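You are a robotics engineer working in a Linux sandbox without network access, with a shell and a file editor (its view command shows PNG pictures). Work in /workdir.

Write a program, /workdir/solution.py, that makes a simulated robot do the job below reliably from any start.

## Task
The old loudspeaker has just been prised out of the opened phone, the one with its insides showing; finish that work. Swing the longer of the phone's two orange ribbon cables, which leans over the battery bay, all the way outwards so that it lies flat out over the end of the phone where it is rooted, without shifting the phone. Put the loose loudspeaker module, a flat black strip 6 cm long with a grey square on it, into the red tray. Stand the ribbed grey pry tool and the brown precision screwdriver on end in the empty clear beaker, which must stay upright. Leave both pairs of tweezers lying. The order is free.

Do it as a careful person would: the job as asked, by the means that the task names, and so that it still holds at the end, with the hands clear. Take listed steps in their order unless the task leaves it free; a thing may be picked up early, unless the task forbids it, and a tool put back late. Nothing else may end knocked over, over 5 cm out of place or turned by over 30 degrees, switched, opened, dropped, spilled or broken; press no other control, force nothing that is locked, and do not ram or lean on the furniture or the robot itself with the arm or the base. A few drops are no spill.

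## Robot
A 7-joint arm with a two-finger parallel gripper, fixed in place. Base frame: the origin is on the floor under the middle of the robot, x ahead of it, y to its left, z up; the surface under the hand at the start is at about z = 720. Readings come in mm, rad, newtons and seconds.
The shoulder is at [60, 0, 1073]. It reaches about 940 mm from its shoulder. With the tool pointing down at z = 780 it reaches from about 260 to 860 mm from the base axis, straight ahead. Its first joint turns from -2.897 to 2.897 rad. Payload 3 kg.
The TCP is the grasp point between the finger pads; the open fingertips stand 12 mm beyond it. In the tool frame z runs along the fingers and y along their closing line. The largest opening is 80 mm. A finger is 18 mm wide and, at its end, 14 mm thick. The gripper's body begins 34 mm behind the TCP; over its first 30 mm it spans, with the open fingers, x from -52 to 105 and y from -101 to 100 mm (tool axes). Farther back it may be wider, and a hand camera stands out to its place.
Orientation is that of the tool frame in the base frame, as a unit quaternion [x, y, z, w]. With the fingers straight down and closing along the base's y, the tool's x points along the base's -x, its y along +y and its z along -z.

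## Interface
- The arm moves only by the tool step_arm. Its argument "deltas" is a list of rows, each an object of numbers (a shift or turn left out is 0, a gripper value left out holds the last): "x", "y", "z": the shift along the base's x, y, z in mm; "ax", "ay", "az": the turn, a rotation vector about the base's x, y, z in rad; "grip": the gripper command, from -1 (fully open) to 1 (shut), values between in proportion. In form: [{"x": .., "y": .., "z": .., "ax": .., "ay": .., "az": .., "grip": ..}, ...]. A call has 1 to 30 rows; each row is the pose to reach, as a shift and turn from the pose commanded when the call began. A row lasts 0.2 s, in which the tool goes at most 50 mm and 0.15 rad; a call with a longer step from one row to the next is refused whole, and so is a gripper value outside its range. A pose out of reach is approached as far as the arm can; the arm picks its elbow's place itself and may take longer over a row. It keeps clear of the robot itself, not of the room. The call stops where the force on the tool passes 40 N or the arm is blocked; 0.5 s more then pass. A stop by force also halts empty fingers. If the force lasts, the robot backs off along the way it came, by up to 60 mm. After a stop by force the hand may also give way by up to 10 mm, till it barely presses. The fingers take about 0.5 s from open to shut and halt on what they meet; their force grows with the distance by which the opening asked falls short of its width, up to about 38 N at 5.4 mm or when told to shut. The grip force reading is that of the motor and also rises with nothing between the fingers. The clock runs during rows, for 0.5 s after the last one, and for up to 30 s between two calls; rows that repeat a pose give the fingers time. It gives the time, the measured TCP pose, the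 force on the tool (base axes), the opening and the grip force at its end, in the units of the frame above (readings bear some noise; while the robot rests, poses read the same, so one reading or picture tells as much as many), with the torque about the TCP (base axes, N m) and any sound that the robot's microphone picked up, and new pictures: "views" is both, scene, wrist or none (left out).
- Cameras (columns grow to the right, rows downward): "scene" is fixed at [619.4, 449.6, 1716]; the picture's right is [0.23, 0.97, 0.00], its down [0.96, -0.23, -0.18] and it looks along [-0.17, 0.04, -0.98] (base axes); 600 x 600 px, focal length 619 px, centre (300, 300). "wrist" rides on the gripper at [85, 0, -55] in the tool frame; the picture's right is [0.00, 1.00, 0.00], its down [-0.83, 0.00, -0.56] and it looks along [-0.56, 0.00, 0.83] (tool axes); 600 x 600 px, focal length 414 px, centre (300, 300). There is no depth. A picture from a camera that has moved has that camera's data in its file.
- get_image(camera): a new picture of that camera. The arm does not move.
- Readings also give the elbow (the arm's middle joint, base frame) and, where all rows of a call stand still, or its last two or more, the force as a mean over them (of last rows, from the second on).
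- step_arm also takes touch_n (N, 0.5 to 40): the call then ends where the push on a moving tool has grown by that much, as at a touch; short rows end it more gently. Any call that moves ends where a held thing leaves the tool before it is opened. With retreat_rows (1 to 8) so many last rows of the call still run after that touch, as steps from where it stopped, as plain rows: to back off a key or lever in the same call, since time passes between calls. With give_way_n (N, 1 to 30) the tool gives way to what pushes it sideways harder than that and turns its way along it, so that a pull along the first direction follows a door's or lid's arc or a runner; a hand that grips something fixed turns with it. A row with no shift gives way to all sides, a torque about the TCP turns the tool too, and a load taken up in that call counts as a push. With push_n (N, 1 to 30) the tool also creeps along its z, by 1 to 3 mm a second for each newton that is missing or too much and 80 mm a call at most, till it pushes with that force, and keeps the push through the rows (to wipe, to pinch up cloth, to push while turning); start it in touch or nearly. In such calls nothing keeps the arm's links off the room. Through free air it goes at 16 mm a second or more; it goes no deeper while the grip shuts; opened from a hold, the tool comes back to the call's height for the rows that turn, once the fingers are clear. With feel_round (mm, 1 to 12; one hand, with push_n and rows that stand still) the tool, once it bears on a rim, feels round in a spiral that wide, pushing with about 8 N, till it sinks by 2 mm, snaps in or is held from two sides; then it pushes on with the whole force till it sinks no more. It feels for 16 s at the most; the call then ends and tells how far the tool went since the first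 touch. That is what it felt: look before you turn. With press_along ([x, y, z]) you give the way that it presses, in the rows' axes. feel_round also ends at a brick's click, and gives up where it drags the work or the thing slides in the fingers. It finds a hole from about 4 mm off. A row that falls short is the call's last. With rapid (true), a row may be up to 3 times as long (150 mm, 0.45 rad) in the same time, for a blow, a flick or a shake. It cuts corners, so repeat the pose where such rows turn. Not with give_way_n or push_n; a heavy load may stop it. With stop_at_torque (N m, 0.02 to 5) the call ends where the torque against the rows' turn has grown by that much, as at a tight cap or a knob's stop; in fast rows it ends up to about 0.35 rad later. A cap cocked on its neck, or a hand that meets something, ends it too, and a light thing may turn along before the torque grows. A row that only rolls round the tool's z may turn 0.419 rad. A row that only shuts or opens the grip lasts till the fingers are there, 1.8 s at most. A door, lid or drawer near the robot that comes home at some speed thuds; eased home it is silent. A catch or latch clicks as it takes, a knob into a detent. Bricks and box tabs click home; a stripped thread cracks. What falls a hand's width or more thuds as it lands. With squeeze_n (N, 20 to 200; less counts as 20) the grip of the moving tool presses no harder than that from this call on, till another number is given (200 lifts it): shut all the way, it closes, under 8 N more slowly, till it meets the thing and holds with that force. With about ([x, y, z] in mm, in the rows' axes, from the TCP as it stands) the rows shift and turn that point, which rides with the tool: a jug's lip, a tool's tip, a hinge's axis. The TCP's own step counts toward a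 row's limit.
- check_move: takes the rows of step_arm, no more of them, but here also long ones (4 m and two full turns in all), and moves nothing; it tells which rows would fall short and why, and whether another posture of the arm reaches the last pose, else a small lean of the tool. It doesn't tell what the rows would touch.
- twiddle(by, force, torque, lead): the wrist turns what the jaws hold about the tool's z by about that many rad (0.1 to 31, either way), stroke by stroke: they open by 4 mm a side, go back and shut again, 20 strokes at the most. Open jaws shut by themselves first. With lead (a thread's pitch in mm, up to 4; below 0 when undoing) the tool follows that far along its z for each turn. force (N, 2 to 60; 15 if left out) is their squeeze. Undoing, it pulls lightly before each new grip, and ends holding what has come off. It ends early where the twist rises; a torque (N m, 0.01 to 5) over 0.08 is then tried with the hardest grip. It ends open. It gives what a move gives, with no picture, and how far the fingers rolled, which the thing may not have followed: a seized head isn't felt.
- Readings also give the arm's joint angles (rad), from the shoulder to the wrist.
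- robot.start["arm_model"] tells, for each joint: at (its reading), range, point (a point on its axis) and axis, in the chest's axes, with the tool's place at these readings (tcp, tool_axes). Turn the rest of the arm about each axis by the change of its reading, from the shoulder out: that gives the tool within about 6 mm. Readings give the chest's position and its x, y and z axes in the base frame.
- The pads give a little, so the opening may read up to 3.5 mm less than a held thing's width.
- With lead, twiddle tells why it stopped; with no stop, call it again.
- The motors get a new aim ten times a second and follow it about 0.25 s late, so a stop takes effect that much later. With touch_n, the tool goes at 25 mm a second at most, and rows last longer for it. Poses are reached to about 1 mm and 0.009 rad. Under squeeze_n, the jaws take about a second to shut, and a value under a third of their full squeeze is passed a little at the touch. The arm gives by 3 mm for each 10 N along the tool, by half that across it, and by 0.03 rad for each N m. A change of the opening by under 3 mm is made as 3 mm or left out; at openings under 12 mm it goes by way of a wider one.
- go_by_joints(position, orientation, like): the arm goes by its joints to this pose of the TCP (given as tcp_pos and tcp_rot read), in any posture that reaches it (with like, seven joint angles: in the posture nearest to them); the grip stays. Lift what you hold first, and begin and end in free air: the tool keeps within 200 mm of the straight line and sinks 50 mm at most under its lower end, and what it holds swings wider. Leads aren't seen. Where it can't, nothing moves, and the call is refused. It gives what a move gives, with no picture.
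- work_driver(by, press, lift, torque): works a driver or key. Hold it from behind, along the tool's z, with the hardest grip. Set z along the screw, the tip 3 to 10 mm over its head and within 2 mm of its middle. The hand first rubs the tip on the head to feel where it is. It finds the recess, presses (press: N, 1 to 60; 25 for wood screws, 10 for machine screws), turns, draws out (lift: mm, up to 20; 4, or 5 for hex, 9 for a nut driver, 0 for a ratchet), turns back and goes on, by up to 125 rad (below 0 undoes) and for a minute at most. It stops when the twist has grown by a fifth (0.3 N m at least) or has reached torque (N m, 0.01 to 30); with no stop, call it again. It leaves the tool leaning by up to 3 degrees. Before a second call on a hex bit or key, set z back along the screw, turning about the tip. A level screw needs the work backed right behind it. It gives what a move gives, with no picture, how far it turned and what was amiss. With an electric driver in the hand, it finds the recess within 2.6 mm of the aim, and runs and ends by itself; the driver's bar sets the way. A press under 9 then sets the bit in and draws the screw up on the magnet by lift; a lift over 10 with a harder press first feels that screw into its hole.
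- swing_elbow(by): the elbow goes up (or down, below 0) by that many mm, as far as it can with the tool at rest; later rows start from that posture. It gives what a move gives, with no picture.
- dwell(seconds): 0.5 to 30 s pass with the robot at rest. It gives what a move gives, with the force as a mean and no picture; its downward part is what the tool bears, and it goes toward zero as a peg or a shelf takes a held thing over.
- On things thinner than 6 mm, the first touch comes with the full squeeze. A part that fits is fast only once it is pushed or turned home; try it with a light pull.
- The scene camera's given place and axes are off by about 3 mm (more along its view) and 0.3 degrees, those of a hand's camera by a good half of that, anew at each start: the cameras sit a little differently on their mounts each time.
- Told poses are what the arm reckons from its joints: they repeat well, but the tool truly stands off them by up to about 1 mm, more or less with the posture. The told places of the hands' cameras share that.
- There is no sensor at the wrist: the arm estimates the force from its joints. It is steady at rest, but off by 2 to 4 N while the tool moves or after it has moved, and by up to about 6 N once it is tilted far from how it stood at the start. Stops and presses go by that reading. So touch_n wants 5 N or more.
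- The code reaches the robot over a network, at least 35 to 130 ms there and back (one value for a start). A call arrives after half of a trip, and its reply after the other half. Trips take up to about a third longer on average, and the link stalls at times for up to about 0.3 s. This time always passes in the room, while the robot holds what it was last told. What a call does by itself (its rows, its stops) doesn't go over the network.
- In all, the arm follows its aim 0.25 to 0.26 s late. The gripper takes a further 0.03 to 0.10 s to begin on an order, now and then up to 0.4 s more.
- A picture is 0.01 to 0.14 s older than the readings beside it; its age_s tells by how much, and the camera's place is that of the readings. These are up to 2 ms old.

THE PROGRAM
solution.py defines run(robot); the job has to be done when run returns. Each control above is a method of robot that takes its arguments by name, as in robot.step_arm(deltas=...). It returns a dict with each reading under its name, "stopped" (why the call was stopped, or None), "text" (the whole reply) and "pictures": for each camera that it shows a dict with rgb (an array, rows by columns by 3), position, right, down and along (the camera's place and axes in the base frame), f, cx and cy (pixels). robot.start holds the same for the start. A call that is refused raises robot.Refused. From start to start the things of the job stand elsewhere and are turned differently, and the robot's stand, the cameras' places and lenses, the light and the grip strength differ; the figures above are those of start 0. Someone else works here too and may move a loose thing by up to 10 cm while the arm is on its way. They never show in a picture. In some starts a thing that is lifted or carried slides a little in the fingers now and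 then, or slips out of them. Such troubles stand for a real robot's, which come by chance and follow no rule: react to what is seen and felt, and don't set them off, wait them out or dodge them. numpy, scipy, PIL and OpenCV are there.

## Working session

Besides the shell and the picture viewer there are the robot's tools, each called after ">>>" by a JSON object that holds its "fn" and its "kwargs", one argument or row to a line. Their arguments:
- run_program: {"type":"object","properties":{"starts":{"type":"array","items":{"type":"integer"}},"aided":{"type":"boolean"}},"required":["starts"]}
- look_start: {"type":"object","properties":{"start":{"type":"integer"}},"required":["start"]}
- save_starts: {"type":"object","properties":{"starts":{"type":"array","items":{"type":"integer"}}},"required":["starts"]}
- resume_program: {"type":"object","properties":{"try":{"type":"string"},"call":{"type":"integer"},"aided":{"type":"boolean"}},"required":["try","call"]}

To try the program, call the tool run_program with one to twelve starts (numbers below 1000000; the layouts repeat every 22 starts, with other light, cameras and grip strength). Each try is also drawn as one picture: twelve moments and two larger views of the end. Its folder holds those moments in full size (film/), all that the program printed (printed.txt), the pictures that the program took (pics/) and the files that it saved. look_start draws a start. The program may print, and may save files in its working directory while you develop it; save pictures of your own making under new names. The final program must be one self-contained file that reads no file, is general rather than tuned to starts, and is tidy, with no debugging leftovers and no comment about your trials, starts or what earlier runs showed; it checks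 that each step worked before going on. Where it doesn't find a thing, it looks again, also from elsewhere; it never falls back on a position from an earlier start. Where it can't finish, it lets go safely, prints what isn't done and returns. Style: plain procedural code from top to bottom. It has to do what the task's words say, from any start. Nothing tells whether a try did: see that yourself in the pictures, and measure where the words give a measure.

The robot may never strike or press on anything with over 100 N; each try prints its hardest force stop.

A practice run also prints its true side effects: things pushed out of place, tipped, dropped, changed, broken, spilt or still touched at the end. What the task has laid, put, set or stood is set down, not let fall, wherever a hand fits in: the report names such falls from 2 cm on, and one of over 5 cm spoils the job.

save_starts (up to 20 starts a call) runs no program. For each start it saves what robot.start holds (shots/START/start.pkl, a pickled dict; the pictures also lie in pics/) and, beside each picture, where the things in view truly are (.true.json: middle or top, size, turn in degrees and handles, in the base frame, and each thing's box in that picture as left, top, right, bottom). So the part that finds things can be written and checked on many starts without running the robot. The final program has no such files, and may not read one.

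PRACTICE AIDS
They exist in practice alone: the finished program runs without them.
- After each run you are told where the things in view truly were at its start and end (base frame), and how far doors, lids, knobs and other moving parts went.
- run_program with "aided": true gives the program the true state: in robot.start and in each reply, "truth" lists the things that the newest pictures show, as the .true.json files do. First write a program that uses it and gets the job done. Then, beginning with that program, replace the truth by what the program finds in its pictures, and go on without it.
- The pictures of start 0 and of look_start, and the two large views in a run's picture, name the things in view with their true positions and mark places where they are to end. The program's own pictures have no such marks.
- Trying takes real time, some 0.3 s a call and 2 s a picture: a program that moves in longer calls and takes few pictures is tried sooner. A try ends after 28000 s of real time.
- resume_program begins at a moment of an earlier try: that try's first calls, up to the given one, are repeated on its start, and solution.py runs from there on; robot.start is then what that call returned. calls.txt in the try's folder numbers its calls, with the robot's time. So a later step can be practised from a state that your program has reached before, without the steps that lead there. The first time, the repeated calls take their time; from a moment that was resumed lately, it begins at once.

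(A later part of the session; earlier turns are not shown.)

>>> {"fn": "run_program", "kwargs": {
  "starts": [180,181,182,183,184,185,186,187,188,189,190]
}}

```text
start 180: the program ran to its end; ended at 354 s after 139 calls; force stops 0; side effects: none; picture: runs/074_start180/film.png
truly, at the start (base frame, mm): wide orange flat cable middle [421.0, 400.0, 734.0], turned to 158.0 degrees (shut 0.0, open 180.0); old loudspeaker module middle [537.0, 450.0, 722.0], turned -90.0 degrees; red job tray middle [661.0, 235.0, 745.0], turned 95.0 degrees; ribbed pry tool middle [401.0, 635.0, 724.0], turned 171.0 degrees; clear water beaker middle [627.0, 497.0, 778.0], turned -66.0 degrees; precision screwdriver middle [438.0, 594.0, 726.0], turned -37.0 degrees
truly, at the end (base frame, mm): wide orange flat cable middle [426.0, 366.0, 727.0], turned to 0.0 degrees (shut 0.0, open 180.0); old loudspeaker module middle [661.0, 259.0, 726.0], turned -176.0 degrees; red job tray middle [661.0, 235.0, 745.0], turned 94.0 degrees; ribbed pry tool middle [633.0, 513.0, 798.0], turned -136.0 degrees; clear water beaker middle [627.0, 497.0, 778.0], turned -67.0 degrees; precision screwdriver middle [639.0, 504.0, 777.0], turned 35.0 degrees; swivel cap middle [651.0, 512.0, 833.0], turned to 6.9 degrees (shut 0.0, open 360.0); small steel bracket middle [492.0, 470.0, 720.0], turned -90.0 degrees; white pry card middle [519.0, 563.0, 720.0], turned -90.0 degrees; blue flux box middle [561.0, 644.0, 750.0], turned -46.0 degrees; solder paste box middle [528.0, 664.0, 738.0], turned -115.0 degrees; sim eject pin middle [467.0, 606.0, 720.0], turned -90.0 degrees; old phone battery lead middle [480.0, 335.0, 723.0], turned to -0.1 degrees (shut -10.0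, open 170.0); wipes box middle [602.0, 705.0, 761.0], turned -47.0 degrees; opened phone middle [396.0, 433.0, 724.0], turned -92.0 degrees; clear parts tub middle [560.0, 698.0, 750.0], turned -46.0 degrees
truly, parts that move: wide orange flat cable turns from 0 (shut) to 180 (open) degrees: 158 at the start, 0 to 158 on the way, 0 at the end; short brown flat cable turns from 0 (shut) to 100 (open) degrees: -0 at the start, -0 to -0 on the way, -0 at the end; wide cable plug turns from -25 (shut) to 1 (open) degrees: -11 at the start, -25 to 1 on the way, 1 at the end; wide cable middle turns from -25 (shut) to 1 (open) degrees: -7.1 at the start, -25 to -3.7 on the way, -3.7 at the end; old phone battery pull tab turns from -9 (shut) to 180 (open) degrees: -9 at the start, -9 to -9 on the way, -9 at the end; fine tweezer leaf turns from 0 (shut) to 8 (open) degrees: 8.2 at the start, 8.2 to 8.2 on the way, 8.2 at the end; swivel cap turns from 0 (shut) to 360 (open) degrees: 0 at the start, -2.4 to 7 on the way, 6.9 at the end; old phone battery lead turns from -10 (shut) to 170 (open) degrees: -0.1 at the start, -0.1 to -0.1 on the way, -0.1 at the end
All done.

start 181: the program ran to its end; ended at 413 s after 162 calls; force stops 0; side effects: none; picture: runs/074_start181/film.png
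truly, at the start (base frame, mm): wide orange flat cable middle [371.0, 450.0, 734.0], turned to 158.0 degrees (shut 0.0, open 180.0); old loudspeaker module middle [487.0, 500.0, 722.0], turned -90.0 degrees; red job tray middle [585.0, 330.0, 745.0], turned -90.0 degrees; ribbed pry tool middle [351.0, 685.0, 724.0], turned 171.0 degrees; clear water beaker middle [516.0, 551.0, 778.0], turned -178.0 degrees; precision screwdriver middle [389.0, 644.0, 726.0], turned -37.0 degrees; ports drawer middle [549.0, 117.0, 839.0], slid to 0.0 (shut 0.0, open 105.0); small parts cabinet middle [545.0, 30.0, 798.0], turned 90.0 degrees; old phone battery pull tab middle [437.0, 306.0, 722.0], turned to -9.0 degrees (shut -9.0, open 180.0); old phone battery middle [408.0, 334.0, 722.0], turned -136.0 degrees
truly, at the end (base frame, mm): wide orange flat cable middle [376.0, 416.0, 727.0], turned to 1.4 degrees (shut 0.0, open 180.0); old loudspeaker module middle [586.0, 331.0, 726.0], turned -30.0 degrees; red job tray middle [585.0, 330.0, 745.0], turned -90.0 degrees; ribbed pry tool middle [507.0, 572.0, 800.0], turned -110.0 degrees; clear water beaker middle [516.0, 551.0, 778.0], turned -178.0 degrees; precision screwdriver middle [519.0, 560.0, 775.0], turned 78.0 degrees; swivel cap middle [523.0, 579.0, 830.0], turned to 16.3 degrees (shut 0.0, open 360.0); small steel bracket middle [442.0, 520.0, 720.0], turned -90.0 degrees; front camera module middle [430.0, 456.0, 722.0], turned -57.0 degrees; white pry card middle [469.0, 613.0, 720.0], turned -90.0 degrees; blue flux box middle [511.0, 694.0, 750.0], turned -46.0 degrees; opened phone middle [346.0, 484.0, 724.0], turned -92.0 degrees; old phone battery lead middle [430.0, 385.0, 723.0], turned to -0.1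 degrees (shut -10.0, open 170.0); sim eject pin middle [417.0, 656.0, 720.0], turned -90.0 degrees; wide cable middle middle [385.0, 386.0, 728.0], turned to -1.0 degrees (shut -25.0, open 1.0); solder paste box middle [479.0, 713.0, 738.0], turned -115.0 degrees
truly, parts that move: wide orange flat cable turns from 0 (shut) to 180 (open) degrees: 158 at the start, 1.4 to 158 on the way, 1.4 at the end; ports drawer slides from 0 (shut) to 105 (open) mm: 0 at the start, 0 to 0 on the way, 0 at the end; old phone battery pull tab turns from -9 (shut) to 180 (open) degrees: -9 at the start, -9 to -9 on the way, -9 at the end; short brown flat cable turns from 0 (shut) to 100 (open) degrees: -0 at the start, -0 to -0 on the way, -0 at the end; old phone battery lead turns from -10 (shut) to 170 (open) degrees: -0.1 at the start, -0.1 to -0.1 on the way, -0.1 at the end; wide cable middle turns from -25 (shut) to 1 (open) degrees: -7.1 at the start, -25 to -1 on the way, -1 at the end; wide cable plug turns from -25 (shut) to 1 (open) degrees: -11 at the start, -25 to -9.1 on the way, -9.1 at the end; swivel cap turns from 0 (shut) to 360 (open) degrees: 0 at the start, 0 to 18.3 on the way, 16.3 at the end
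All done.

start 182: the program ran to its end; ended at 349 s after 140 calls; force stops 0; side effects: none; picture: runs/074_start182/film.png
truly, at the start (base frame, mm): wide orange flat cable middle [471.0, 450.0, 734.0], turned to 158.0 degrees (shut 0.0, open 180.0); old loudspeaker module middle [587.0, 500.0, 722.0], turned -90.0 degrees; red job tray middle [685.0, 330.0, 745.0], turned -90.0 degrees; ribbed pry tool middle [451.0, 685.0, 724.0], turned 171.0 degrees; clear water beaker middle [665.0, 582.0, 778.0], turned -103.0 degrees; precision screwdriver middle [489.0, 644.0, 726.0], turned -37.0 degrees; ports drawer middle [649.0, 117.0, 839.0], slid to 0.0 (shut 0.0, open 105.0); old phone battery middle [508.0, 334.0, 722.0], turned -136.0 degrees; old phone battery pull tab middle [537.0, 306.0, 722.0], turned to -9.0 degrees (shut -9.0, open 180.0); old phone battery lead middle [530.0, 385.0, 723.0], turned to -0.1 degrees (shut -10.0, open 170.0); wide cable plug middle [474.0, 503.0, 764.0], turned to -11.0 degrees (shut -25.0, open 1.0); wide cable middle middle [473.0, 478.0, 747.0], turned to -7.1 degrees (shut -25.0, open 1.0); short brown flat cable middle [421.0, 456.0, 723.0], turned to -0.0 degrees (shut 0.0, open 100.0); front camera module middle [530.0, 456.0, 722.0], turned -57.0 degrees
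truly, at the end (base frame, mm): old loudspeaker module middle [686.0, 330.0, 726.0], turned -90.0 degrees; red job tray middle [686.0, 330.0, 745.0], turned -90.0 degrees; ribbed pry tool middle [680.0, 594.0, 799.0], turned -105.0 degrees; clear water beaker middle [665.0, 582.0, 778.0], turned -103.0 degrees; precision screwdriver middle [667.0, 594.0, 776.0], turned 83.0 degrees; swivel cap middle [669.0, 610.0, 832.0], turned to -16.7 degrees (shut 0.0, open 360.0); white pry card middle [569.0, 613.0, 720.0], turned -90.0 degrees; blue flux box middle [611.0, 694.0, 750.0], turned -46.0 degrees; small steel bracket middle [542.0, 520.0, 720.0], turned -90.0 degrees; solder paste box middle [579.0, 713.0, 738.0], turned -115.0 degrees; sim eject pin middle [517.0, 656.0, 720.0], turned -90.0 degrees; wipes box middle [652.0, 755.0, 761.0], turned -47.0 degrees; clear parts tub middle [610.0, 748.0, 750.0], turned -46.0 degrees; navy tin lid middle [549.0, 733.0, 736.0], turned -90.0 degrees; black port tester middle [652.0, 755.0, 736.0], turned -44.0 degrees; amber heat tape roll middle [583.0, 758.0, 740.0], turned -90.0 degrees
truly, parts that move: wide orange flat cable turns from 0 (shut) to 180 (open) degrees: 158 at the start, 1.1 to 158 on the way, 1.1 at the end; ports drawer slides from 0 (shut) to 105 (open) mm: 0 at the start, 0 to 0 on the way, 0 at the end; old phone battery pull tab turns from -9 (shut) to 180 (open) degrees: -9 at the start, -9 to -9 on the way, -9 at the end; old phone battery lead turns from -10 (shut) to 170 (open) degrees: -0.1 at the start, -0.1 to -0.1 on the way, -0.1 at the end; wide cable plug turns from -25 (shut) to 1 (open) degrees: -11 at the start, -25 to -7.6 on the way, -7.6 at the end; wide cable middle turns from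 -25 (shut) to 1 (open) degrees: -7.1 at the start, -25 to -1.3 on the way, -1.3 at the end; short brown flat cable turns from 0 (shut) to 100 (open) degrees: -0 at the start, -0 to -0 on the way, -0 at the end; swivel cap turns from 0 (shut) to 360 (open) degrees: 0 at the start, -16.7 to 7 on the way, -16.7 at the end
All done.

start 183: the program ran to its end; ended at 427 s after 163 calls; force stops 0; side effects: none; picture: runs/074_start183/film.png
truly, at the start (base frame, mm): wide orange flat cable middle [371.0, 400.0, 734.0], turned to 158.0 degrees (shut 0.0, open 180.0); old loudspeaker module middle [487.0, 450.0, 722.0], turned -90.0 degrees; red job tray middle [782.0, 188.0, 745.0], turned 93.0 degrees; ribbed pry tool middle [351.0, 635.0, 724.0], turned 171.0 degrees; clear water beaker middle [585.0, 491.0, 778.0], turned 61.0 degrees; precision screwdriver middle [389.0, 594.0, 726.0], turned -37.0 degrees; wide cable plug middle [374.0, 453.0, 764.0], turned to -11.0 degrees (shut -25.0, open 1.0); wide cable middle middle [373.0, 428.0, 747.0], turned to -7.1 degrees (shut -25.0, open 1.0); old phone battery lead middle [430.0, 335.0, 723.0], turned to -0.1 degrees (shut -10.0, open 170.0); old phone battery middle [408.0, 284.0, 722.0], turned -136.0 degrees; front camera module middle [430.0, 406.0, 722.0], turned -57.0 degrees; old phone battery pull tab middle [437.0, 256.0, 722.0], turned to -9.0 degrees (shut -9.0, open 180.0); short brown flat cable middle [321.0, 406.0, 723.0], turned to -0.0 degrees (shut 0.0, open 100.0); opened phone middle [346.0, 433.0, 724.0], turned -92.0 degrees; ports drawer middle [549.0, 67.0, 839.0], slid to 0.0 (shut 0.0, open 105.0); small steel bracket middle [442.0, 470.0, 720.0], turned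 -90.0 degrees
truly, at the end (base frame, mm): wide orange flat cable middle [376.0, 366.0, 728.0], turned to 1.8 degrees (shut 0.0, open 180.0); old loudspeaker module middle [784.0, 189.0, 726.0], turned 3.0 degrees; red job tray middle [782.0, 188.0, 745.0], turned 93.0 degrees; ribbed pry tool middle [606.0, 502.0, 801.0], turned -110.0 degrees; clear water beaker middle [585.0, 491.0, 778.0], turned 61.0 degrees; precision screwdriver middle [589.0, 501.0, 776.0], turned 58.0 degrees; swivel cap middle [598.0, 517.0, 831.0], turned to -9.4 degrees (shut 0.0, open 360.0); small steel bracket middle [442.0, 470.0, 720.0], turned -90.0 degrees; white pry card middle [469.0, 563.0, 720.0], turned -90.0 degrees; front camera module middle [430.0, 406.0, 722.0], turned -57.0 degrees; blue flux box middle [511.0, 644.0, 750.0], turned -46.0 degrees; teal phone middle [735.0, 440.0, 724.0], turned -94.0 degrees; solder paste box middle [479.0, 663.0, 738.0], turned -115.0 degrees; red phone middle [735.0, 550.0, 724.0], turned -82.0 degrees; sim eject pin middle [417.0, 606.0, 720.0], turned -90.0 degrees; wipes box middle [552.0, 705.0, 761.0], turned -47.0 degrees
truly, parts that move: wide orange flat cable turns from 0 (shut) to 180 (open) degrees: 158 at the start, 1.8 to 158 on the way, 1.8 at the end; wide cable plug turns from -25 (shut) to 1 (open) degrees: -11 at the start, -25 to 1 on the way, 1 at the end; wide cable middle turns from -25 (shut) to 1 (open) degrees: -7.1 at the start, -25 to -6.6 on the way, -6.6 at the end; old phone battery lead turns from -10 (shut) to 170 (open) degrees: -0.1 at the start, -0.1 to -0.1 on the way, -0.1 at the end; old phone battery pull tab turns from -9 (shut) to 180 (open) degrees: -9 at the start, -9 to -9 on the way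, -9 at the end; short brown flat cable turns from 0 (shut) to 100 (open) degrees: -0 at the start, -0 to -0 on the way, -0 at the end; ports drawer slides from 0 (shut) to 105 (open) mm: 0 at the start, 0 to 0 on the way, 0 at the end; brackets drawer slides from 0 (shut) to 105 (open) mm: 0 at the start, 0 to 0 on the way, 0 at the end
stow_speaker: the fingers did not close on the loudspeaker
check_speaker: the loudspeaker is not in the tray
All done.

start 184: the program ran to its end; ended at 417 s after 154 calls; force stops 0; side effects: none; picture: runs/074_start184/film.png
truly, at the start (base frame, mm): wide orange flat cable middle [421.0, 400.0, 734.0], turned to 158.0 degrees (shut 0.0, open 180.0); old loudspeaker module middle [537.0, 450.0, 722.0], turned -90.0 degrees; red job tray middle [823.0, 224.0, 745.0], turned 74.0 degrees; ribbed pry tool middle [401.0, 635.0, 724.0], turned 171.0 degrees; clear water beaker middle [640.0, 510.0, 778.0], turned -90.0 degrees; precision screwdriver middle [438.0, 594.0, 726.0], turned -37.0 degrees; cameras drawer middle [599.0, -20.0, 839.0], slid to 0.0 (shut 0.0, open 105.0); ports drawer middle [599.0, 67.0, 839.0], slid to 0.0 (shut 0.0, open 105.0); speakers drawer middle [599.0, -107.0, 839.0], slid to 0.0 (shut 0.0, open 105.0); small parts cabinet middle [595.0, -20.0, 798.0], turned 90.0 degrees; trays drawer middle [599.0, -20.0, 788.0], slid to 0.0 (shut 0.0, open 105.0); brackets drawer middle [599.0, 67.0, 788.0], slid to 0.0 (shut 0.0, open 105.0); motors drawer middle [599.0, -107.0, 788.0], slid to 0.0 (shut 0.0, open 105.0); scrap drawer middle [599.0, 67.0, 737.0], slid to 0.0 (shut 0.0, open 105.0); old phone battery pull tab middle [486.0, 256.0, 722.0], turned to -9.0 degrees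 (shut -9.0, open 180.0); old phone battery middle [458.0, 284.0, 722.0], turned -136.0 degrees
truly, at the end (base frame, mm): wide orange flat cable middle [426.0, 366.0, 727.0], turned to 1.0 degrees (shut 0.0, open 180.0); old loudspeaker module middle [828.0, 250.0, 726.0], turned -16.0 degrees; red job tray middle [823.0, 224.0, 745.0], turned 74.0 degrees; ribbed pry tool middle [653.0, 525.0, 799.0], turned -164.0 degrees; clear water beaker middle [640.0, 510.0, 778.0], turned -90.0 degrees; precision screwdriver middle [654.0, 513.0, 777.0], turned 10.0 degrees; swivel cap middle [668.0, 516.0, 834.0], turned to 12.1 degrees (shut 0.0, open 360.0); white pry card middle [519.0, 563.0, 720.0], turned -90.0 degrees; blue flux box middle [561.0, 644.0, 750.0], turned -46.0 degrees; front camera module middle [480.0, 406.0, 722.0], turned -57.0 degrees; solder paste box middle [528.0, 664.0, 738.0], turned -115.0 degrees; teal phone middle [785.0, 440.0, 724.0], turned -94.0 degrees; wipes box middle [602.0, 705.0, 761.0], turned -47.0 degrees; sim eject pin middle [467.0, 606.0, 720.0], turned -90.0 degrees; red phone middle [785.0, 550.0, 724.0], turned -82.0 degrees; clear parts tub middle [560.0, 698.0, 750.0], turned -46.0 degrees
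truly, parts that move: wide orange flat cable turns from 0 (shut) to 180 (open) degrees: 158 at the start, 1 to 158 on the way, 1 at the end; cameras drawer slides from 0 (shut) to 105 (open) mm: 0 at the start, 0 to 0 on the way, 0 at the end; ports drawer slides from 0 (shut) to 105 (open) mm: 0 at the start, 0 to 0 on the way, 0 at the end; speakers drawer slides from 0 (shut) to 105 (open) mm: 0 at the start, 0 to 0 on the way, 0 at the end; trays drawer slides from 0 (shut) to 105 (open) mm: 0 at the start, 0 to 0 on the way, 0 at the end; brackets drawer slides from 0 (shut) to 105 (open) mm: 0 at the start, 0 to 0 on the way, 0 at the end; motors drawer slides from 0 (shut) to 105 (open) mm: 0 at the start, 0 to 0 on the way, 0 at the end; scrap drawer slides from 0 (shut) to 105 (open) mm: 0 at the start, 0 to 0 on the way, 0 at the end
stow_speaker: the loudspeaker does not show where it was
check_speaker: the loudspeaker is not in the tray
All done.

start 185: the program ran to its end; ended at 373 s after 144 calls; force stops 0; side effects: none; picture: runs/074_start185/film.png
truly, at the start (base frame, mm): wide orange flat cable middle [545.0, 91.0, 734.0], turned to 158.0 degrees (shut 0.0, open 180.0); old loudspeaker module middle [663.0, 45.0, 722.0], turned -135.0 degrees; red job tray middle [702.0, -323.0, 745.0], turned -117.0 degrees; ribbed pry tool middle [697.0, 272.0, 724.0], turned 126.0 degrees; clear water beaker middle [769.0, 60.0, 778.0], turned -24.0 degrees; precision screwdriver middle [694.0, 216.0, 726.0], turned -82.0 degrees; ports drawer middle [436.0, -270.0, 839.0], slid to 0.0 (shut 0.0, open 105.0); cameras drawer middle [374.0, -332.0, 839.0], slid to 0.0 (shut 0.0, open 105.0); brackets drawer middle [436.0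, -270.0, 788.0], slid to 0.0 (shut 0.0, open 105.0); old phone battery pull tab middle [490.0, -56.0, 722.0], turned to -9.0 degrees (shut -9.0, open 180.0); small parts cabinet middle [371.0, -329.0, 798.0], turned 45.0 degrees; old phone battery middle [489.0, -17.0, 722.0], turned 180.0 degrees; trays drawer middle [374.0, -332.0, 788.0], slid to 0.0 (shut 0.0, open 105.0); old phone battery lead middle [541.0, 4.0, 723.0], turned to -0.1 degrees (shut -10.0, open 170.0); scrap drawer middle [436.0, -270.0, 737.0], slid to 0.0 (shut 0.0, open 105.0); speakers drawer middle [313.0, -393.0, 839.0], slid to 0.0 (shut 0.0, open 105.0)
truly, at the end (base frame, mm): wide orange flat cable middle [525.0, 64.0, 727.0], turned to 0.6 degrees (shut 0.0, open 180.0); old loudspeaker module middle [702.0, -323.0, 726.0], turned 153.0 degrees; red job tray middle [702.0, -323.0, 745.0], turned -117.0 degrees; ribbed pry tool middle [788.0, 49.0, 800.0], turned -175.0 degrees; clear water beaker middle [769.0, 60.0, 778.0], turned -24.0 degrees; precision screwdriver middle [765.0, 64.0, 770.0], turned -4.0 degrees; swivel cap middle [798.0, 61.0, 818.0], turned to 6.0 degrees (shut 0.0, open 360.0); white pry card middle [730.0, 137.0, 720.0], turned -135.0 degrees; blue flux box middle [817.0, 165.0, 750.0], turned -91.0 degrees; small steel bracket middle [645.0, 91.0, 720.0], turned -135.0 degrees; front camera module middle [591.0, 54.0, 722.0], turned -102.0 degrees; solder paste box middle [807.0, 202.0, 738.0], turned -160.0 degrees; sim eject pin middle [723.0, 204.0, 720.0], turned -135.0 degrees; wipes box middle [889.0, 179.0, 761.0], turned -92.0 degrees; clear parts tub middle [854.0, 204.0, 750.0], turned -91.0 degrees; navy tin lid middle [800.0, 236.0, 736.0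], turned -135.0 degrees
truly, parts that move: wide orange flat cable turns from 0 (shut) to 180 (open) degrees: 158 at the start, 0.6 to 158 on the way, 0.6 at the end; ports drawer slides from 0 (shut) to 105 (open) mm: 0 at the start, 0 to 0 on the way, 0 at the end; cameras drawer slides from 0 (shut) to 105 (open) mm: 0 at the start, 0 to 0 on the way, 0 at the end; brackets drawer slides from 0 (shut) to 105 (open) mm: 0 at the start, 0 to 0 on the way, 0 at the end; old phone battery pull tab turns from -9 (shut) to 180 (open) degrees: -9 at the start, -9 to -9 on the way, -9 at the end; trays drawer slides from 0 (shut) to 105 (open) mm: 0 at the start, 0 to 0 on the way, 0 at the end; old phone battery lead turns from -10 (shut) to 170 (open) degrees: -0.1 at the start, -0.1 to -0.1 on the way, -0.1 at the end; scrap drawer slides from 0 (shut) to 105 (open) mm: 0 at the start, 0 to 0 on the way, 0 at the end
All done.

start 186: the program ran to its end; ended at 482 s after 188 calls; force stops 0; side effects: none; picture: runs/074_start186/film.png
truly, at the start (base frame, mm): wide orange flat cable middle [371.0, 400.0, 734.0], turned to 158.0 degrees (shut 0.0, open 180.0); old loudspeaker module middle [487.0, 450.0, 722.0], turned -90.0 degrees; red job tray middle [763.0, 138.0, 745.0], turned 168.0 degrees; ribbed pry tool middle [351.0, 635.0, 724.0], turned 171.0 degrees; clear water beaker middle [591.0, 541.0, 778.0], turned 86.0 degrees; precision screwdriver middle [388.0, 594.0, 726.0], turned -37.0 degrees; wide cable plug middle [374.0, 454.0, 764.0], turned to -11.0 degrees (shut -25.0, open 1.0); wide cable middle middle [373.0, 428.0, 747.0], turned to -7.1 degrees (shut -25.0, open 1.0); opened phone middle [346.0, 433.0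, 724.0], turned -92.0 degrees; fine tweezer leaf middle [335.0, 568.0, 724.0], turned to 8.2 degrees (shut 0.0, open 8.0); short brown flat cable middle [321.0, 406.0, 723.0], turned to -0.0 degrees (shut 0.0, open 100.0); fine tweezers middle [343.0, 575.0, 724.0], turned 1.0 degrees; perforated tweezer leaf middle [341.0, 607.0, 726.0], turned to 1.7 degrees (shut 0.0, open 2.0); perforated tweezers middle [333.0, 612.0, 723.0], turned 147.0 degrees
truly, at the end (base frame, mm): wide orange flat cable middle [376.0, 366.0, 727.0], turned to 0.4 degrees (shut 0.0, open 180.0); old loudspeaker module middle [739.0, 143.0, 726.0], turned -103.0 degrees; red job tray middle [763.0, 138.0, 745.0], turned 168.0 degrees; ribbed pry tool middle [591.0, 549.0, 793.0], turned -61.0 degrees; clear water beaker middle [591.0, 541.0, 778.0], turned 86.0 degrees; precision screwdriver middle [581.0, 550.0, 777.0], turned 135.0 degrees; swivel cap middle [570.0, 561.0, 833.0], turned to 6.0 degrees (shut 0.0, open 360.0); blue flux box middle [511.0, 644.0, 750.0], turned -46.0 degrees; white pry card middle [469.0, 563.0, 720.0], turned -90.0 degrees; small steel bracket middle [442.0, 470.0, 720.0], turned -90.0 degrees; wipes box middle [552.0, 705.0, 761.0], turned -47.0 degrees; solder paste box middle [478.0, 664.0, 738.0], turned -115.0 degrees; clear parts tub middle [510.0, 698.0, 750.0], turned -46.0 degrees; sim eject pin middle [417.0, 606.0, 720.0], turned -90.0 degrees; black port tester middle [552.0, 705.0, 736.0], turned -44.0 degrees; navy tin lid middle [449.0, 683.0, 736.0], turned -90.0 degrees
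truly, parts that move: wide orange flat cable turns from 0 (shut) to 180 (open) degrees: 158 at the start, 0.4 to 158 on the way, 0.4 at the end; wide cable plug turns from -25 (shut) to 1 (open) degrees: -11 at the start, -25 to 1 on the way, 1 at the end; wide cable middle turns from -25 (shut) to 1 (open) degrees: -7.1 at the start, -25 to -4.3 on the way, -4.3 at the end; fine tweezer leaf turns from 0 (shut) to 8 (open) degrees: 8.2 at the start, 8.2 to 8.2 on the way, 8.2 at the end; short brown flat cable turns from 0 (shut) to 100 (open) degrees: -0 at the start, -0 to -0 on the way, -0 at the end; perforated tweezer leaf turns from 0 (shut) to 2 (open) degrees: 1.7 at the start, 1.7 to 1.7 on the way, 1.7 at the end; ports drawer slides from 0 (shut) to 105 (open) mm: 0 at the start, 0 to 0 on the way, 0 at the end; cameras drawer slides from 0 (shut) to 105 (open) mm: 0 at the start, 0 to 0 on the way, 0 at the end
stow_speaker: it slipped out of the fingers
check_speaker: the loudspeaker is not in the tray
stow_speaker: it slipped out of the fingers
stand_tool: it slipped out of the fingers
check_tool: the screwdriver does not stand in the beaker
All done.

start 187: the program ran to its end; ended at 502 s after 199 calls; force stops 1, the hardest at 40 N; side effects: none; picture: runs/074_start187/film.png
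truly, at the start (base frame, mm): wide orange flat cable middle [471.0, 400.0, 734.0], turned to 158.0 degrees (shut 0.0, open 180.0); old loudspeaker module middle [587.0, 450.0, 722.0], turned -90.0 degrees; red job tray middle [685.0, 280.0, 745.0], turned -90.0 degrees; ribbed pry tool middle [451.0, 635.0, 724.0], turned 171.0 degrees; clear water beaker middle [675.0, 487.0, 778.0], turned 51.0 degrees; precision screwdriver middle [489.0, 594.0, 726.0], turned -37.0 degrees
truly, at the end (base frame, mm): old loudspeaker module middle [686.0, 306.0, 726.0], turned -90.0 degrees; red job tray middle [685.0, 280.0, 745.0], turned -90.0 degrees; ribbed pry tool middle [696.0, 494.0, 800.0], turned -124.0 degrees; clear water beaker middle [675.0, 487.0, 778.0], turned 51.0 degrees; precision screwdriver middle [681.0, 496.0, 776.0], turned 53.0 degrees; swivel cap middle [692.0, 510.0, 832.0], turned to -8.0 degrees (shut 0.0, open 360.0); small steel bracket middle [542.0, 470.0, 720.0], turned -90.0 degrees; white pry card middle [569.0, 563.0, 720.0], turned -90.0 degrees; blue flux box middle [611.0, 644.0, 750.0], turned -46.0 degrees; old phone battery lead middle [530.0, 335.0, 723.0], turned to -0.1 degrees (shut -10.0, open 170.0); sim eject pin middle [517.0, 606.0, 720.0], turned -90.0 degrees; solder paste box middle [579.0, 663.0, 738.0], turned -115.0 degrees; opened phone middle [446.0, 433.0, 724.0], turned -92.0 degrees; wipes box middle [652.0, 705.0, 761.0], turned -47.0 degrees; teal phone middle [835.0, 440.0, 724.0], turned -94.0 degrees; clear parts tub middle [610.0, 698.0, 750.0], turned -46.0 degrees
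truly, parts that move: wide orange flat cable turns from 0 (shut) to 180 (open) degrees: 158 at the start, -0 to 158 on the way, -0 at the end; short brown flat cable turns from 0 (shut) to 100 (open) degrees: -0 at the start, -0 to -0 on the way, -0 at the end; wide cable middle turns from -25 (shut) to 1 (open) degrees: -7.1 at the start, -25 to -0 on the way, -0 at the end; wide cable plug turns from -25 (shut) to 1 (open) degrees: -11 at the start, -25 to -6.3 on the way, -6.3 at the end; old phone battery pull tab turns from -9 (shut) to 180 (open) degrees: -9 at the start, -9 to -9 on the way, -9 at the end; swivel cap turns from 0 (shut) to 360 (open) degrees: 0 at the start, -8 to 1.9 on the way, -8 at the end; old phone battery lead turns from -10 (shut) to 170 (open) degrees: -0.1 at the start, -0.1 to -0.1 on the way, -0.1 at the end; fine tweezer leaf turns from 0 (shut) to 8 (open) degrees: 8.2 at the start, 8.2 to 8.2 on the way, 8.2 at the end
stow_speaker: the fingers did not close on the loudspeaker
check_speaker: the loudspeaker is not in the tray
stow_speaker: the fingers did not close on the loudspeaker
check_speaker: the loudspeaker is not in the tray
stand_tool: the pry tool does not show where it was
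check_tool: the pry tool does not stand in the beaker
All done.

start 188: the program ran to its end; ended at 427 s after 165 calls; force stops 0; side effects: none; picture: runs/074_start188/film.png
truly, at the start (base frame, mm): wide orange flat cable middle [421.0, 350.0, 734.0], turned to 158.0 degrees (shut 0.0, open 180.0); old loudspeaker module middle [537.0, 400.0, 722.0], turned -90.0 degrees; red job tray middle [678.0, 234.0, 745.0], turned -93.0 degrees; ribbed pry tool middle [401.0, 585.0, 724.0], turned 171.0 degrees; clear water beaker middle [632.0, 484.0, 778.0], turned -132.0 degrees; precision screwdriver middle [439.0, 544.0, 726.0], turned -37.0 degrees; small parts cabinet middle [595.0, -70.0, 798.0], turned 90.0 degrees
truly, at the end (base frame, mm): wide orange flat cable middle [426.0, 316.0, 727.0], turned to 1.7 degrees (shut 0.0, open 180.0); old loudspeaker module middle [676.0, 235.0, 726.0], turned -3.0 degrees; red job tray middle [678.0, 234.0, 745.0], turned -93.0 degrees; ribbed pry tool middle [630.0, 490.0, 793.0], turned -71.0 degrees; clear water beaker middle [632.0, 484.0, 778.0], turned -132.0 degrees; precision screwdriver middle [638.0, 492.0, 776.0], turned 47.0 degrees; swivel cap middle [651.0, 506.0, 831.0], turned to -14.6 degrees (shut 0.0, open 360.0); blue flux box middle [561.0, 594.0, 750.0], turned -46.0 degrees; white pry card middle [519.0, 513.0, 720.0], turned -90.0 degrees; small steel bracket middle [492.0, 420.0, 720.0], turned -90.0 degrees; solder paste box middle [529.0, 613.0, 738.0], turned -115.0 degrees; wipes box middle [602.0, 655.0, 761.0], turned -47.0 degrees; front camera module middle [480.0, 356.0, 722.0], turned -57.0 degrees; sim eject pin middle [467.0, 556.0, 720.0], turned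 -90.0 degrees; clear parts tub middle [560.0, 648.0, 750.0], turned -46.0 degrees; black port tester middle [602.0, 655.0, 736.0], turned -44.0 degrees
truly, parts that move: wide orange flat cable turns from 0 (shut) to 180 (open) degrees: 158 at the start, 1.7 to 158 on the way, 1.7 at the end; old phone battery pull tab turns from -9 (shut) to 180 (open) degrees: -9 at the start, -9 to -9 on the way, -9 at the end; old phone battery lead turns from -10 (shut) to 170 (open) degrees: -0.1 at the start, -0.1 to -0.1 on the way, -0.1 at the end; short brown flat cable turns from 0 (shut) to 100 (open) degrees: -0 at the start, -0 to -0 on the way, -0 at the end; wide cable middle turns from -25 (shut) to 1 (open) degrees: -7.1 at the start, -25 to -2 on the way, -2 at the end; wide cable plug turns from -25 (shut) to 1 (open) degrees: -11 at the start, -25 to -8.1 on the way, -8.1 at the end; swivel cap turns from 0 (shut) to 360 (open) degrees: 0 at the start, -14.6 to 0 on the way, -14.6 at the end; fine tweezer leaf turns from 0 (shut) to 8 (open) degrees: 8.2 at the start, 8.2 to 8.2 on the way, 8.2 at the end
stow_speaker: it slipped out of the fingers
check_speaker: the loudspeaker is not in the tray
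All done.

start 189: the program ran to its end; ended at 376 s after 143 calls; force stops 0; side effects: none; picture: runs/074_start189/film.png
truly, at the start (base frame, mm): wide orange flat cable middle [421.0, 350.0, 734.0], turned to 158.0 degrees (shut 0.0, open 180.0); old loudspeaker module middle [537.0, 400.0, 722.0], turned -90.0 degrees; red job tray middle [675.0, 212.0, 745.0], turned 84.0 degrees; ribbed pry tool middle [401.0, 585.0, 724.0], turned 171.0 degrees; clear water beaker middle [625.0, 388.0, 778.0], turned 170.0 degrees; precision screwdriver middle [438.0, 544.0, 726.0], turned -37.0 degrees; wide cable plug middle [424.0, 404.0, 764.0], turned to -11.0 degrees (shut -25.0, open 1.0); wide cable middle middle [423.0, 378.0, 747.0], turned to -7.1 degrees (shut -25.0, open 1.0); old phone battery middle [458.0, 234.0, 722.0], turned -136.0 degrees; old phone battery lead middle [480.0, 285.0, 723.0], turned to -0.1 degrees (shut -10.0, open 170.0); short brown flat cable middle [371.0, 356.0, 723.0], turned to -0.0 degrees (shut 0.0, open 100.0); old phone battery pull tab middle [486.0, 206.0, 722.0], turned to -9.0 degrees (shut -9.0, open 180.0); front camera module middle [480.0, 356.0, 722.0], turned -57.0 degrees; opened phone middle [396.0, 383.0, 724.0], turned -92.0 degrees; small steel bracket middle [492.0, 420.0, 720.0], turned -90.0 degrees; ports drawer middle [599.0, 17.0, 839.0], slid to 0.0 (shut 0.0, open 105.0)
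truly, at the end (base frame, mm): wide orange flat cable middle [426.0, 316.0, 727.0], turned to -0.0 degrees (shut 0.0, open 180.0); old loudspeaker module middle [700.0, 185.0, 726.0], turned 159.0 degrees; red job tray middle [673.0, 212.0, 745.0], turned 84.0 degrees; ribbed pry tool middle [637.0, 405.0, 799.0], turned -163.0 degrees; clear water beaker middle [625.0, 388.0, 778.0], turned 170.0 degrees; precision screwdriver middle [636.0, 389.0, 776.0], turned 24.0 degrees; swivel cap middle [652.0, 397.0, 831.0], turned to 11.5 degrees (shut 0.0, open 360.0); small steel bracket middle [492.0, 420.0, 720.0], turned -90.0 degrees; front camera module middle [480.0, 356.0, 722.0], turned -57.0 degrees; old phone battery lead middle [480.0, 285.0, 723.0], turned to -0.1 degrees (shut -10.0, open 170.0); white pry card middle [519.0, 513.0, 720.0], turned -90.0 degrees; wide cable plug middle [443.0, 257.0, 725.0], turned to 1.0 degrees (shut -25.0, open 1.0); opened phone middle [396.0, 384.0, 724.0], turned -92.0 degrees; blue flux box middle [561.0, 594.0, 750.0], turned -46.0 degrees; old phone battery middle [458.0, 234.0, 722.0], turned -135.0 degrees; teal phone middle [785.0, 390.0, 724.0], turned -94.0 degrees
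truly, parts that move: wide orange flat cable turns from 0 (shut) to 180 (open) degrees: 158 at the start, -0 to 158 on the way, -0 at the end; wide cable plug turns from -25 (shut) to 1 (open) degrees: -11 at the start, -25 to 1 on the way, 1 at the end; wide cable middle turns from -25 (shut) to 1 (open) degrees: -7.1 at the start, -25 to -3.7 on the way, -3.7 at the end; old phone battery lead turns from -10 (shut) to 170 (open) degrees: -0.1 at the start, -0.1 to -0.1 on the way, -0.1 at the end; short brown flat cable turns from 0 (shut) to 100 (open) degrees: -0 at the start, -0 to -0 on the way, -0 at the end; old phone battery pull tab turns from -9 (shut) to 180 (open) degrees: -9 at the start, -9 to -9 on the way, -9 at the end; ports drawer slides from 0 (shut) to 105 (open) mm: 0 at the start, 0 to 0 on the way, 0 at the end; swivel cap turns from 0 (shut) to 360 (open) degrees: 0 at the start, -2.4 to 11.5 on the way, 11.5 at the end
All done.

start 190: the program ran to its end; ended at 435 s after 177 calls; force stops 0; side effects: none; picture: runs/074_start190/film.png
truly, at the start (base frame, mm): wide orange flat cable middle [321.0, 500.0, 734.0], turned to 158.0 degrees (shut 0.0, open 180.0); old loudspeaker module middle [437.0, 550.0, 722.0], turned -90.0 degrees; red job tray middle [560.0, 369.0, 745.0], turned 85.0 degrees; ribbed pry tool middle [301.0, 735.0, 724.0], turned 171.0 degrees; clear water beaker middle [533.0, 586.0, 778.0], turned -36.0 degrees; precision screwdriver middle [339.0, 694.0, 726.0], turned -37.0 degrees; short brown flat cable middle [271.0, 506.0, 723.0], turned to -0.0 degrees (shut 0.0, open 100.0); old phone battery middle [358.0, 384.0, 722.0], turned -136.0 degrees; wide cable plug middle [324.0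, 553.0, 764.0], turned to -11.0 degrees (shut -25.0, open 1.0); wide cable middle middle [323.0, 528.0, 747.0], turned to -7.1 degrees (shut -25.0, open 1.0); old phone battery pull tab middle [387.0, 356.0, 722.0], turned to -9.0 degrees (shut -9.0, open 180.0); opened phone middle [296.0, 533.0, 724.0], turned -92.0 degrees; old phone battery lead middle [380.0, 435.0, 723.0], turned to -0.1 degrees (shut -10.0, open 170.0); front camera module middle [380.0, 506.0, 722.0], turned -57.0 degrees
truly, at the end (base frame, mm): wide orange flat cable middle [326.0, 466.0, 727.0], turned to 0.2 degrees (shut 0.0, open 180.0); old loudspeaker module middle [559.0, 368.0, 726.0], turned -96.0 degrees; red job tray middle [560.0, 369.0, 745.0], turned 85.0 degrees; ribbed pry tool middle [536.0, 595.0, 793.0], turned -154.0 degrees; clear water beaker middle [533.0, 586.0, 778.0], turned -36.0 degrees; precision screwdriver middle [551.0, 587.0, 777.0], turned 31.0 degrees; swivel cap middle [561.0, 593.0, 835.0], turned to 11.3 degrees (shut 0.0, open 360.0); small steel bracket middle [392.0, 570.0, 720.0], turned -90.0 degrees; white pry card middle [419.0, 663.0, 720.0], turned -90.0 degrees; blue flux box middle [461.0, 744.0, 750.0], turned -46.0 degrees; old phone battery lead middle [380.0, 435.0, 723.0], turned to -0.1 degrees (shut -10.0, open 170.0); teal phone middle [685.0, 540.0, 724.0], turned -94.0 degrees; red phone middle [685.0, 650.0, 724.0], turned -82.0 degrees; sim eject pin middle [367.0, 706.0, 720.0], turned -90.0 degrees; solder paste box middle [429.0, 763.0, 738.0], turned -115.0 degrees; wide cable middle middle [335.0, 436.0, 726.0], turned to -4.0 degrees (shut -25.0, open 1.0)
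truly, parts that move: wide orange flat cable turns from 0 (shut) to 180 (open) degrees: 158 at the start, 0.2 to 158 on the way, 0.2 at the end; short brown flat cable turns from 0 (shut) to 100 (open) degrees: -0 at the start, -0 to -0 on the way, -0 at the end; wide cable plug turns from -25 (shut) to 1 (open) degrees: -11 at the start, -25 to 1 on the way, 1 at the end; wide cable middle turns from -25 (shut) to 1 (open) degrees: -7.1 at the start, -25 to -4 on the way, -4 at the end; old phone battery pull tab turns from -9 (shut) to 180 (open) degrees: -9 at the start, -9 to -9 on the way, -9 at the end; old phone battery lead turns from -10 (shut) to 170 (open) degrees: -0.1 at the start, -0.1 to -0.1 on the way, -0.1 at the end; ports drawer slides from 0 (shut) to 105 (open) mm: 0 at the start, 0 to 0 on the way, 0 at the end; brackets drawer slides from 0 (shut) to 105 (open) mm: 0 at the start, 0 to 0 on the way, 0 at the end
stow_speaker: it slipped out of the fingers
check_speaker: the loudspeaker is not in the tray
stow_speaker: the fingers did not close on the loudspeaker
check_speaker: the loudspeaker is not in the tray
All done.
```

View /workdir/runs/074_start187/film.png

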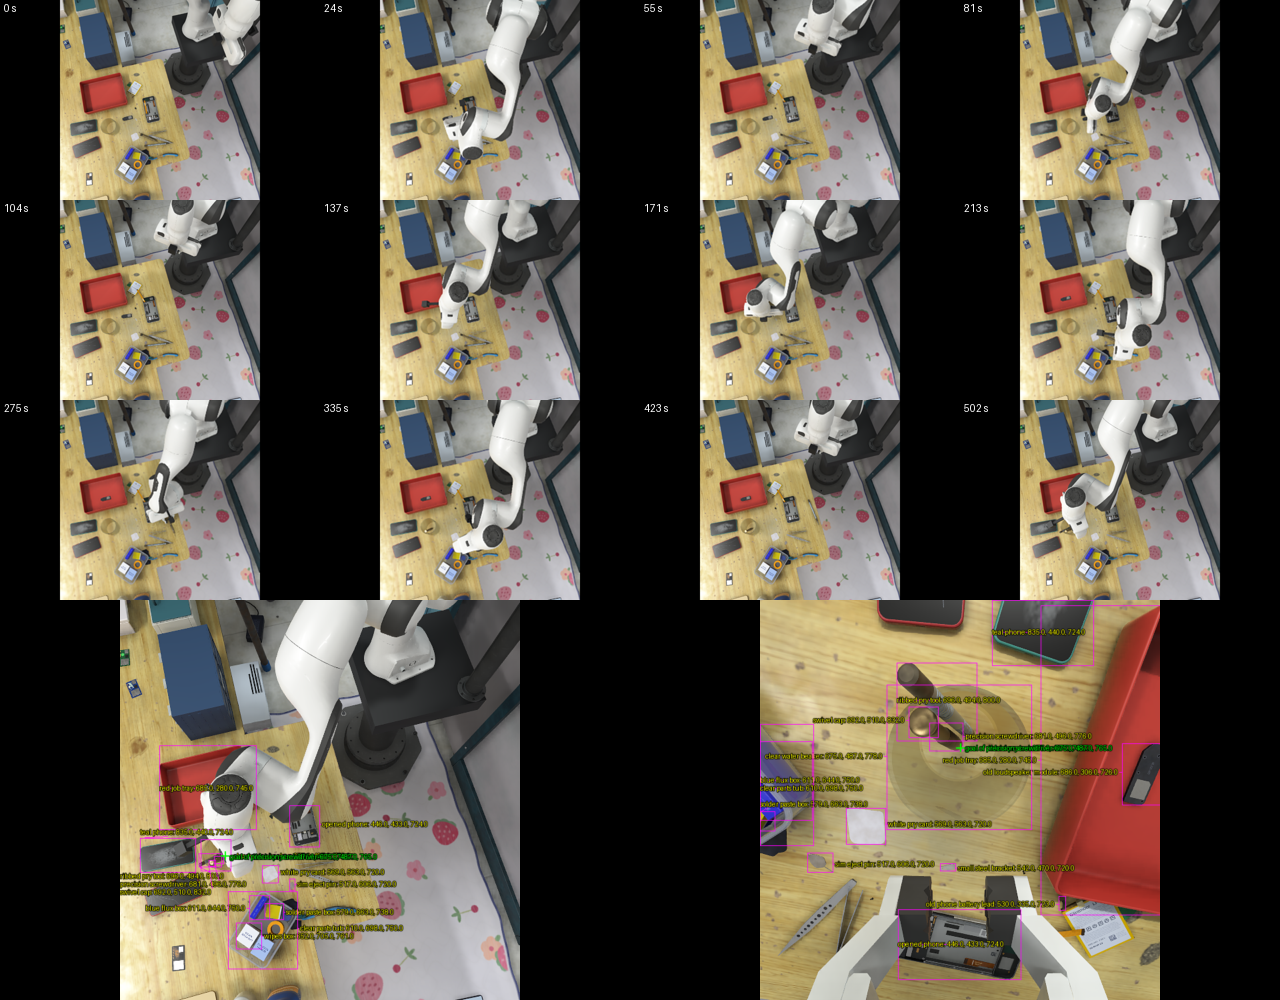

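```bash
cd /workdir && cmp solution.py tmp/solution_064.py && echo same; sed -n 17,80p runs/074_start187/calls.txt | tr '\n' ';'; echo; ls runs/074_start187/pics/*.png | xargs -n1 basename | tr '\n' ' '; cat tmp/pics.py
```

```text
same
17 48.1 s get_image;18 54.7 s step_arm;19 54.8 s get_image;20 63.1 s step_arm;21 63.2 s get_image;22 67.1 s step_arm;23 67.2 s get_image;24 75.2 s step_arm;25 76.2 s step_arm;26 81.3 s step_arm;27 81.4 s get_image;28 82.2 s step_arm;29 85.0 s step_arm;30 87.8 s step_arm;31 88.9 s step_arm;32 90.5 s step_arm;33 92.1 s step_arm;34 93.9 s step_arm;35 97.3 s step_arm;36 97.3 s get_image;37 103.5 s step_arm;38 103.6 s get_image;39 111.6 s step_arm;40 111.7 s get_image;41 115.4 s step_arm;42 115.5 s get_image;43 119.9 s step_arm;44 125.1 s step_arm;45 125.1 s get_image;46 126.0 s step_arm;47 128.8 s step_arm;48 131.5 s step_arm;49 132.7 s step_arm;50 133.8 s step_arm;51 135.4 s step_arm;52 137.1 s step_arm;53 139.1 s step_arm;54 139.2 s get_image;55 144.9 s step_arm;56 144.9 s get_image;57 154.0 s step_arm;58 154.2 s get_image;59 158.5 s step_arm;60 158.5 s get_image;61 162.4 s step_arm;62 167.5 s step_arm;63 167.6 s get_image;64 168.5 s step_arm;65 171.2 s step_arm;66 174.3 s step_arm;67 175.4 s step_arm;68 177.0 s step_arm;69 180.1 s step_arm;70 182.4 s step_arm;71 183.9 s step_arm;72 186.4 s step_arm;73 187.2 s step_arm;74 188.8 s step_arm;75 190.3 s step_arm;76 192.0 s step_arm;77 194.4 s step_arm;78 194.4 s get_image;79 199.1 s step_arm;80 199.2 s get_image;
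000_scene.png 000_wrist.png 002_scene.png 005_wrist.png 008_wrist.png 012_wrist.png 024_wrist.png 027_scene.png 030_wrist.png 032_wrist.png 038_wrist.png 049_wrist.png 052_scene.png 055_wrist.png 057_wrist.png 061_wrist.png 072_wrist.png 075_scene.png 078_wrist.png 080_wrist.png 084_wrist.png 102_wrist.png 104_scene.png 107_wrist.png 110_wrist.png 116_wrist.png 128_wrist.png 133_wrist.png 139_wrist.png 145_wrist.png 152_wrist.png 155_scene.png 157_wrist.png 162_wrist.png 167_wrist.png 182_wrist.png 186_wrist.png 192_wrist.png 195_wrist.png 197_wrist.png 200_wrist.png 202_scene.png 204_wrist.png 208_wrist.png 213_wrist.png 221_wrist.png 228_wrist.png 230_wrist.png 232_wrist.png 234_wrist.png 237_wrist.png import sys,cv2,glob,numpy as np
run=sys.argv[1]; size=int(sys.argv[3]) if len(sys.argv)>3 else 450; ims=[]
for i in sys.argv[2].split(','):
    f=sorted(glob.glob(f'runs/{run}/pics/{int(i):03d}_*.png'))[-1]; im=cv2.resize(cv2.imread(f),(size,size),interpolation=cv2.INTER_AREA); cv2.putText(im,i,(5,18),0,0.6,(255,0,255),2); ims.append(im)
n=min(1800//size,len(ims))
while len(ims)%n: ims.append(ims[0]*0)
cv2.imwrite('tmp/a.png',np.vstack([np.hstack(ims[i:i+n]) for i in range(0,len(ims),n)]))
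```

```bash
cd /workdir && python3 tmp/pics.py 074_start187 32,38,57,61,80,84,27,52 450
```

```text
(no output)
```

View /workdir/tmp/a.png

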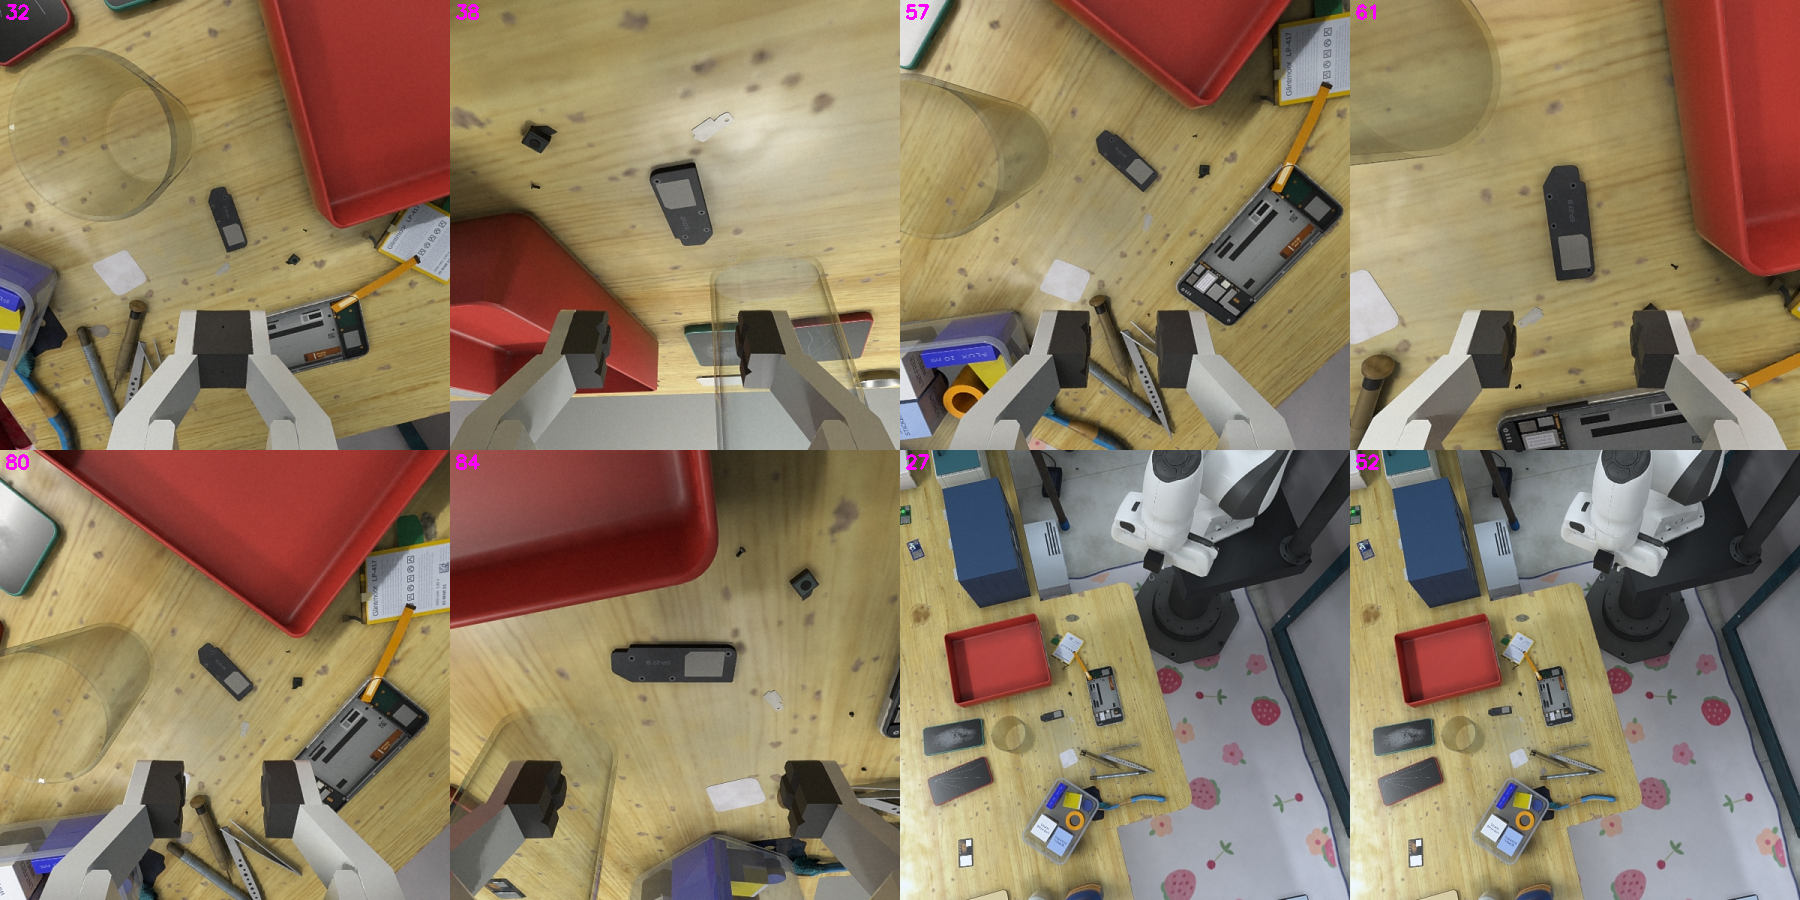

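```bash
cd /workdir && cat > solution.py <<'E'
from scipy.spatial.transform import Rotation
import numpy as np
def run(robot):
    s = robot.start
    print(np.round(Rotation.from_quat(s["tcp_rot"]).as_matrix(), 2).tolist(), s["tcp_pos"], s["ft_force"], s["opening"], s["grasp_force"], s.get("stopped"))
    for k in range(2):
        r = robot.step_arm(deltas=[{"grip": 1.0}] * 2)
        print(r["tcp_pos"], r["ft_force"], r["opening"], r["grasp_force"], r["stopped"])
E
```

```text
(no output)
```

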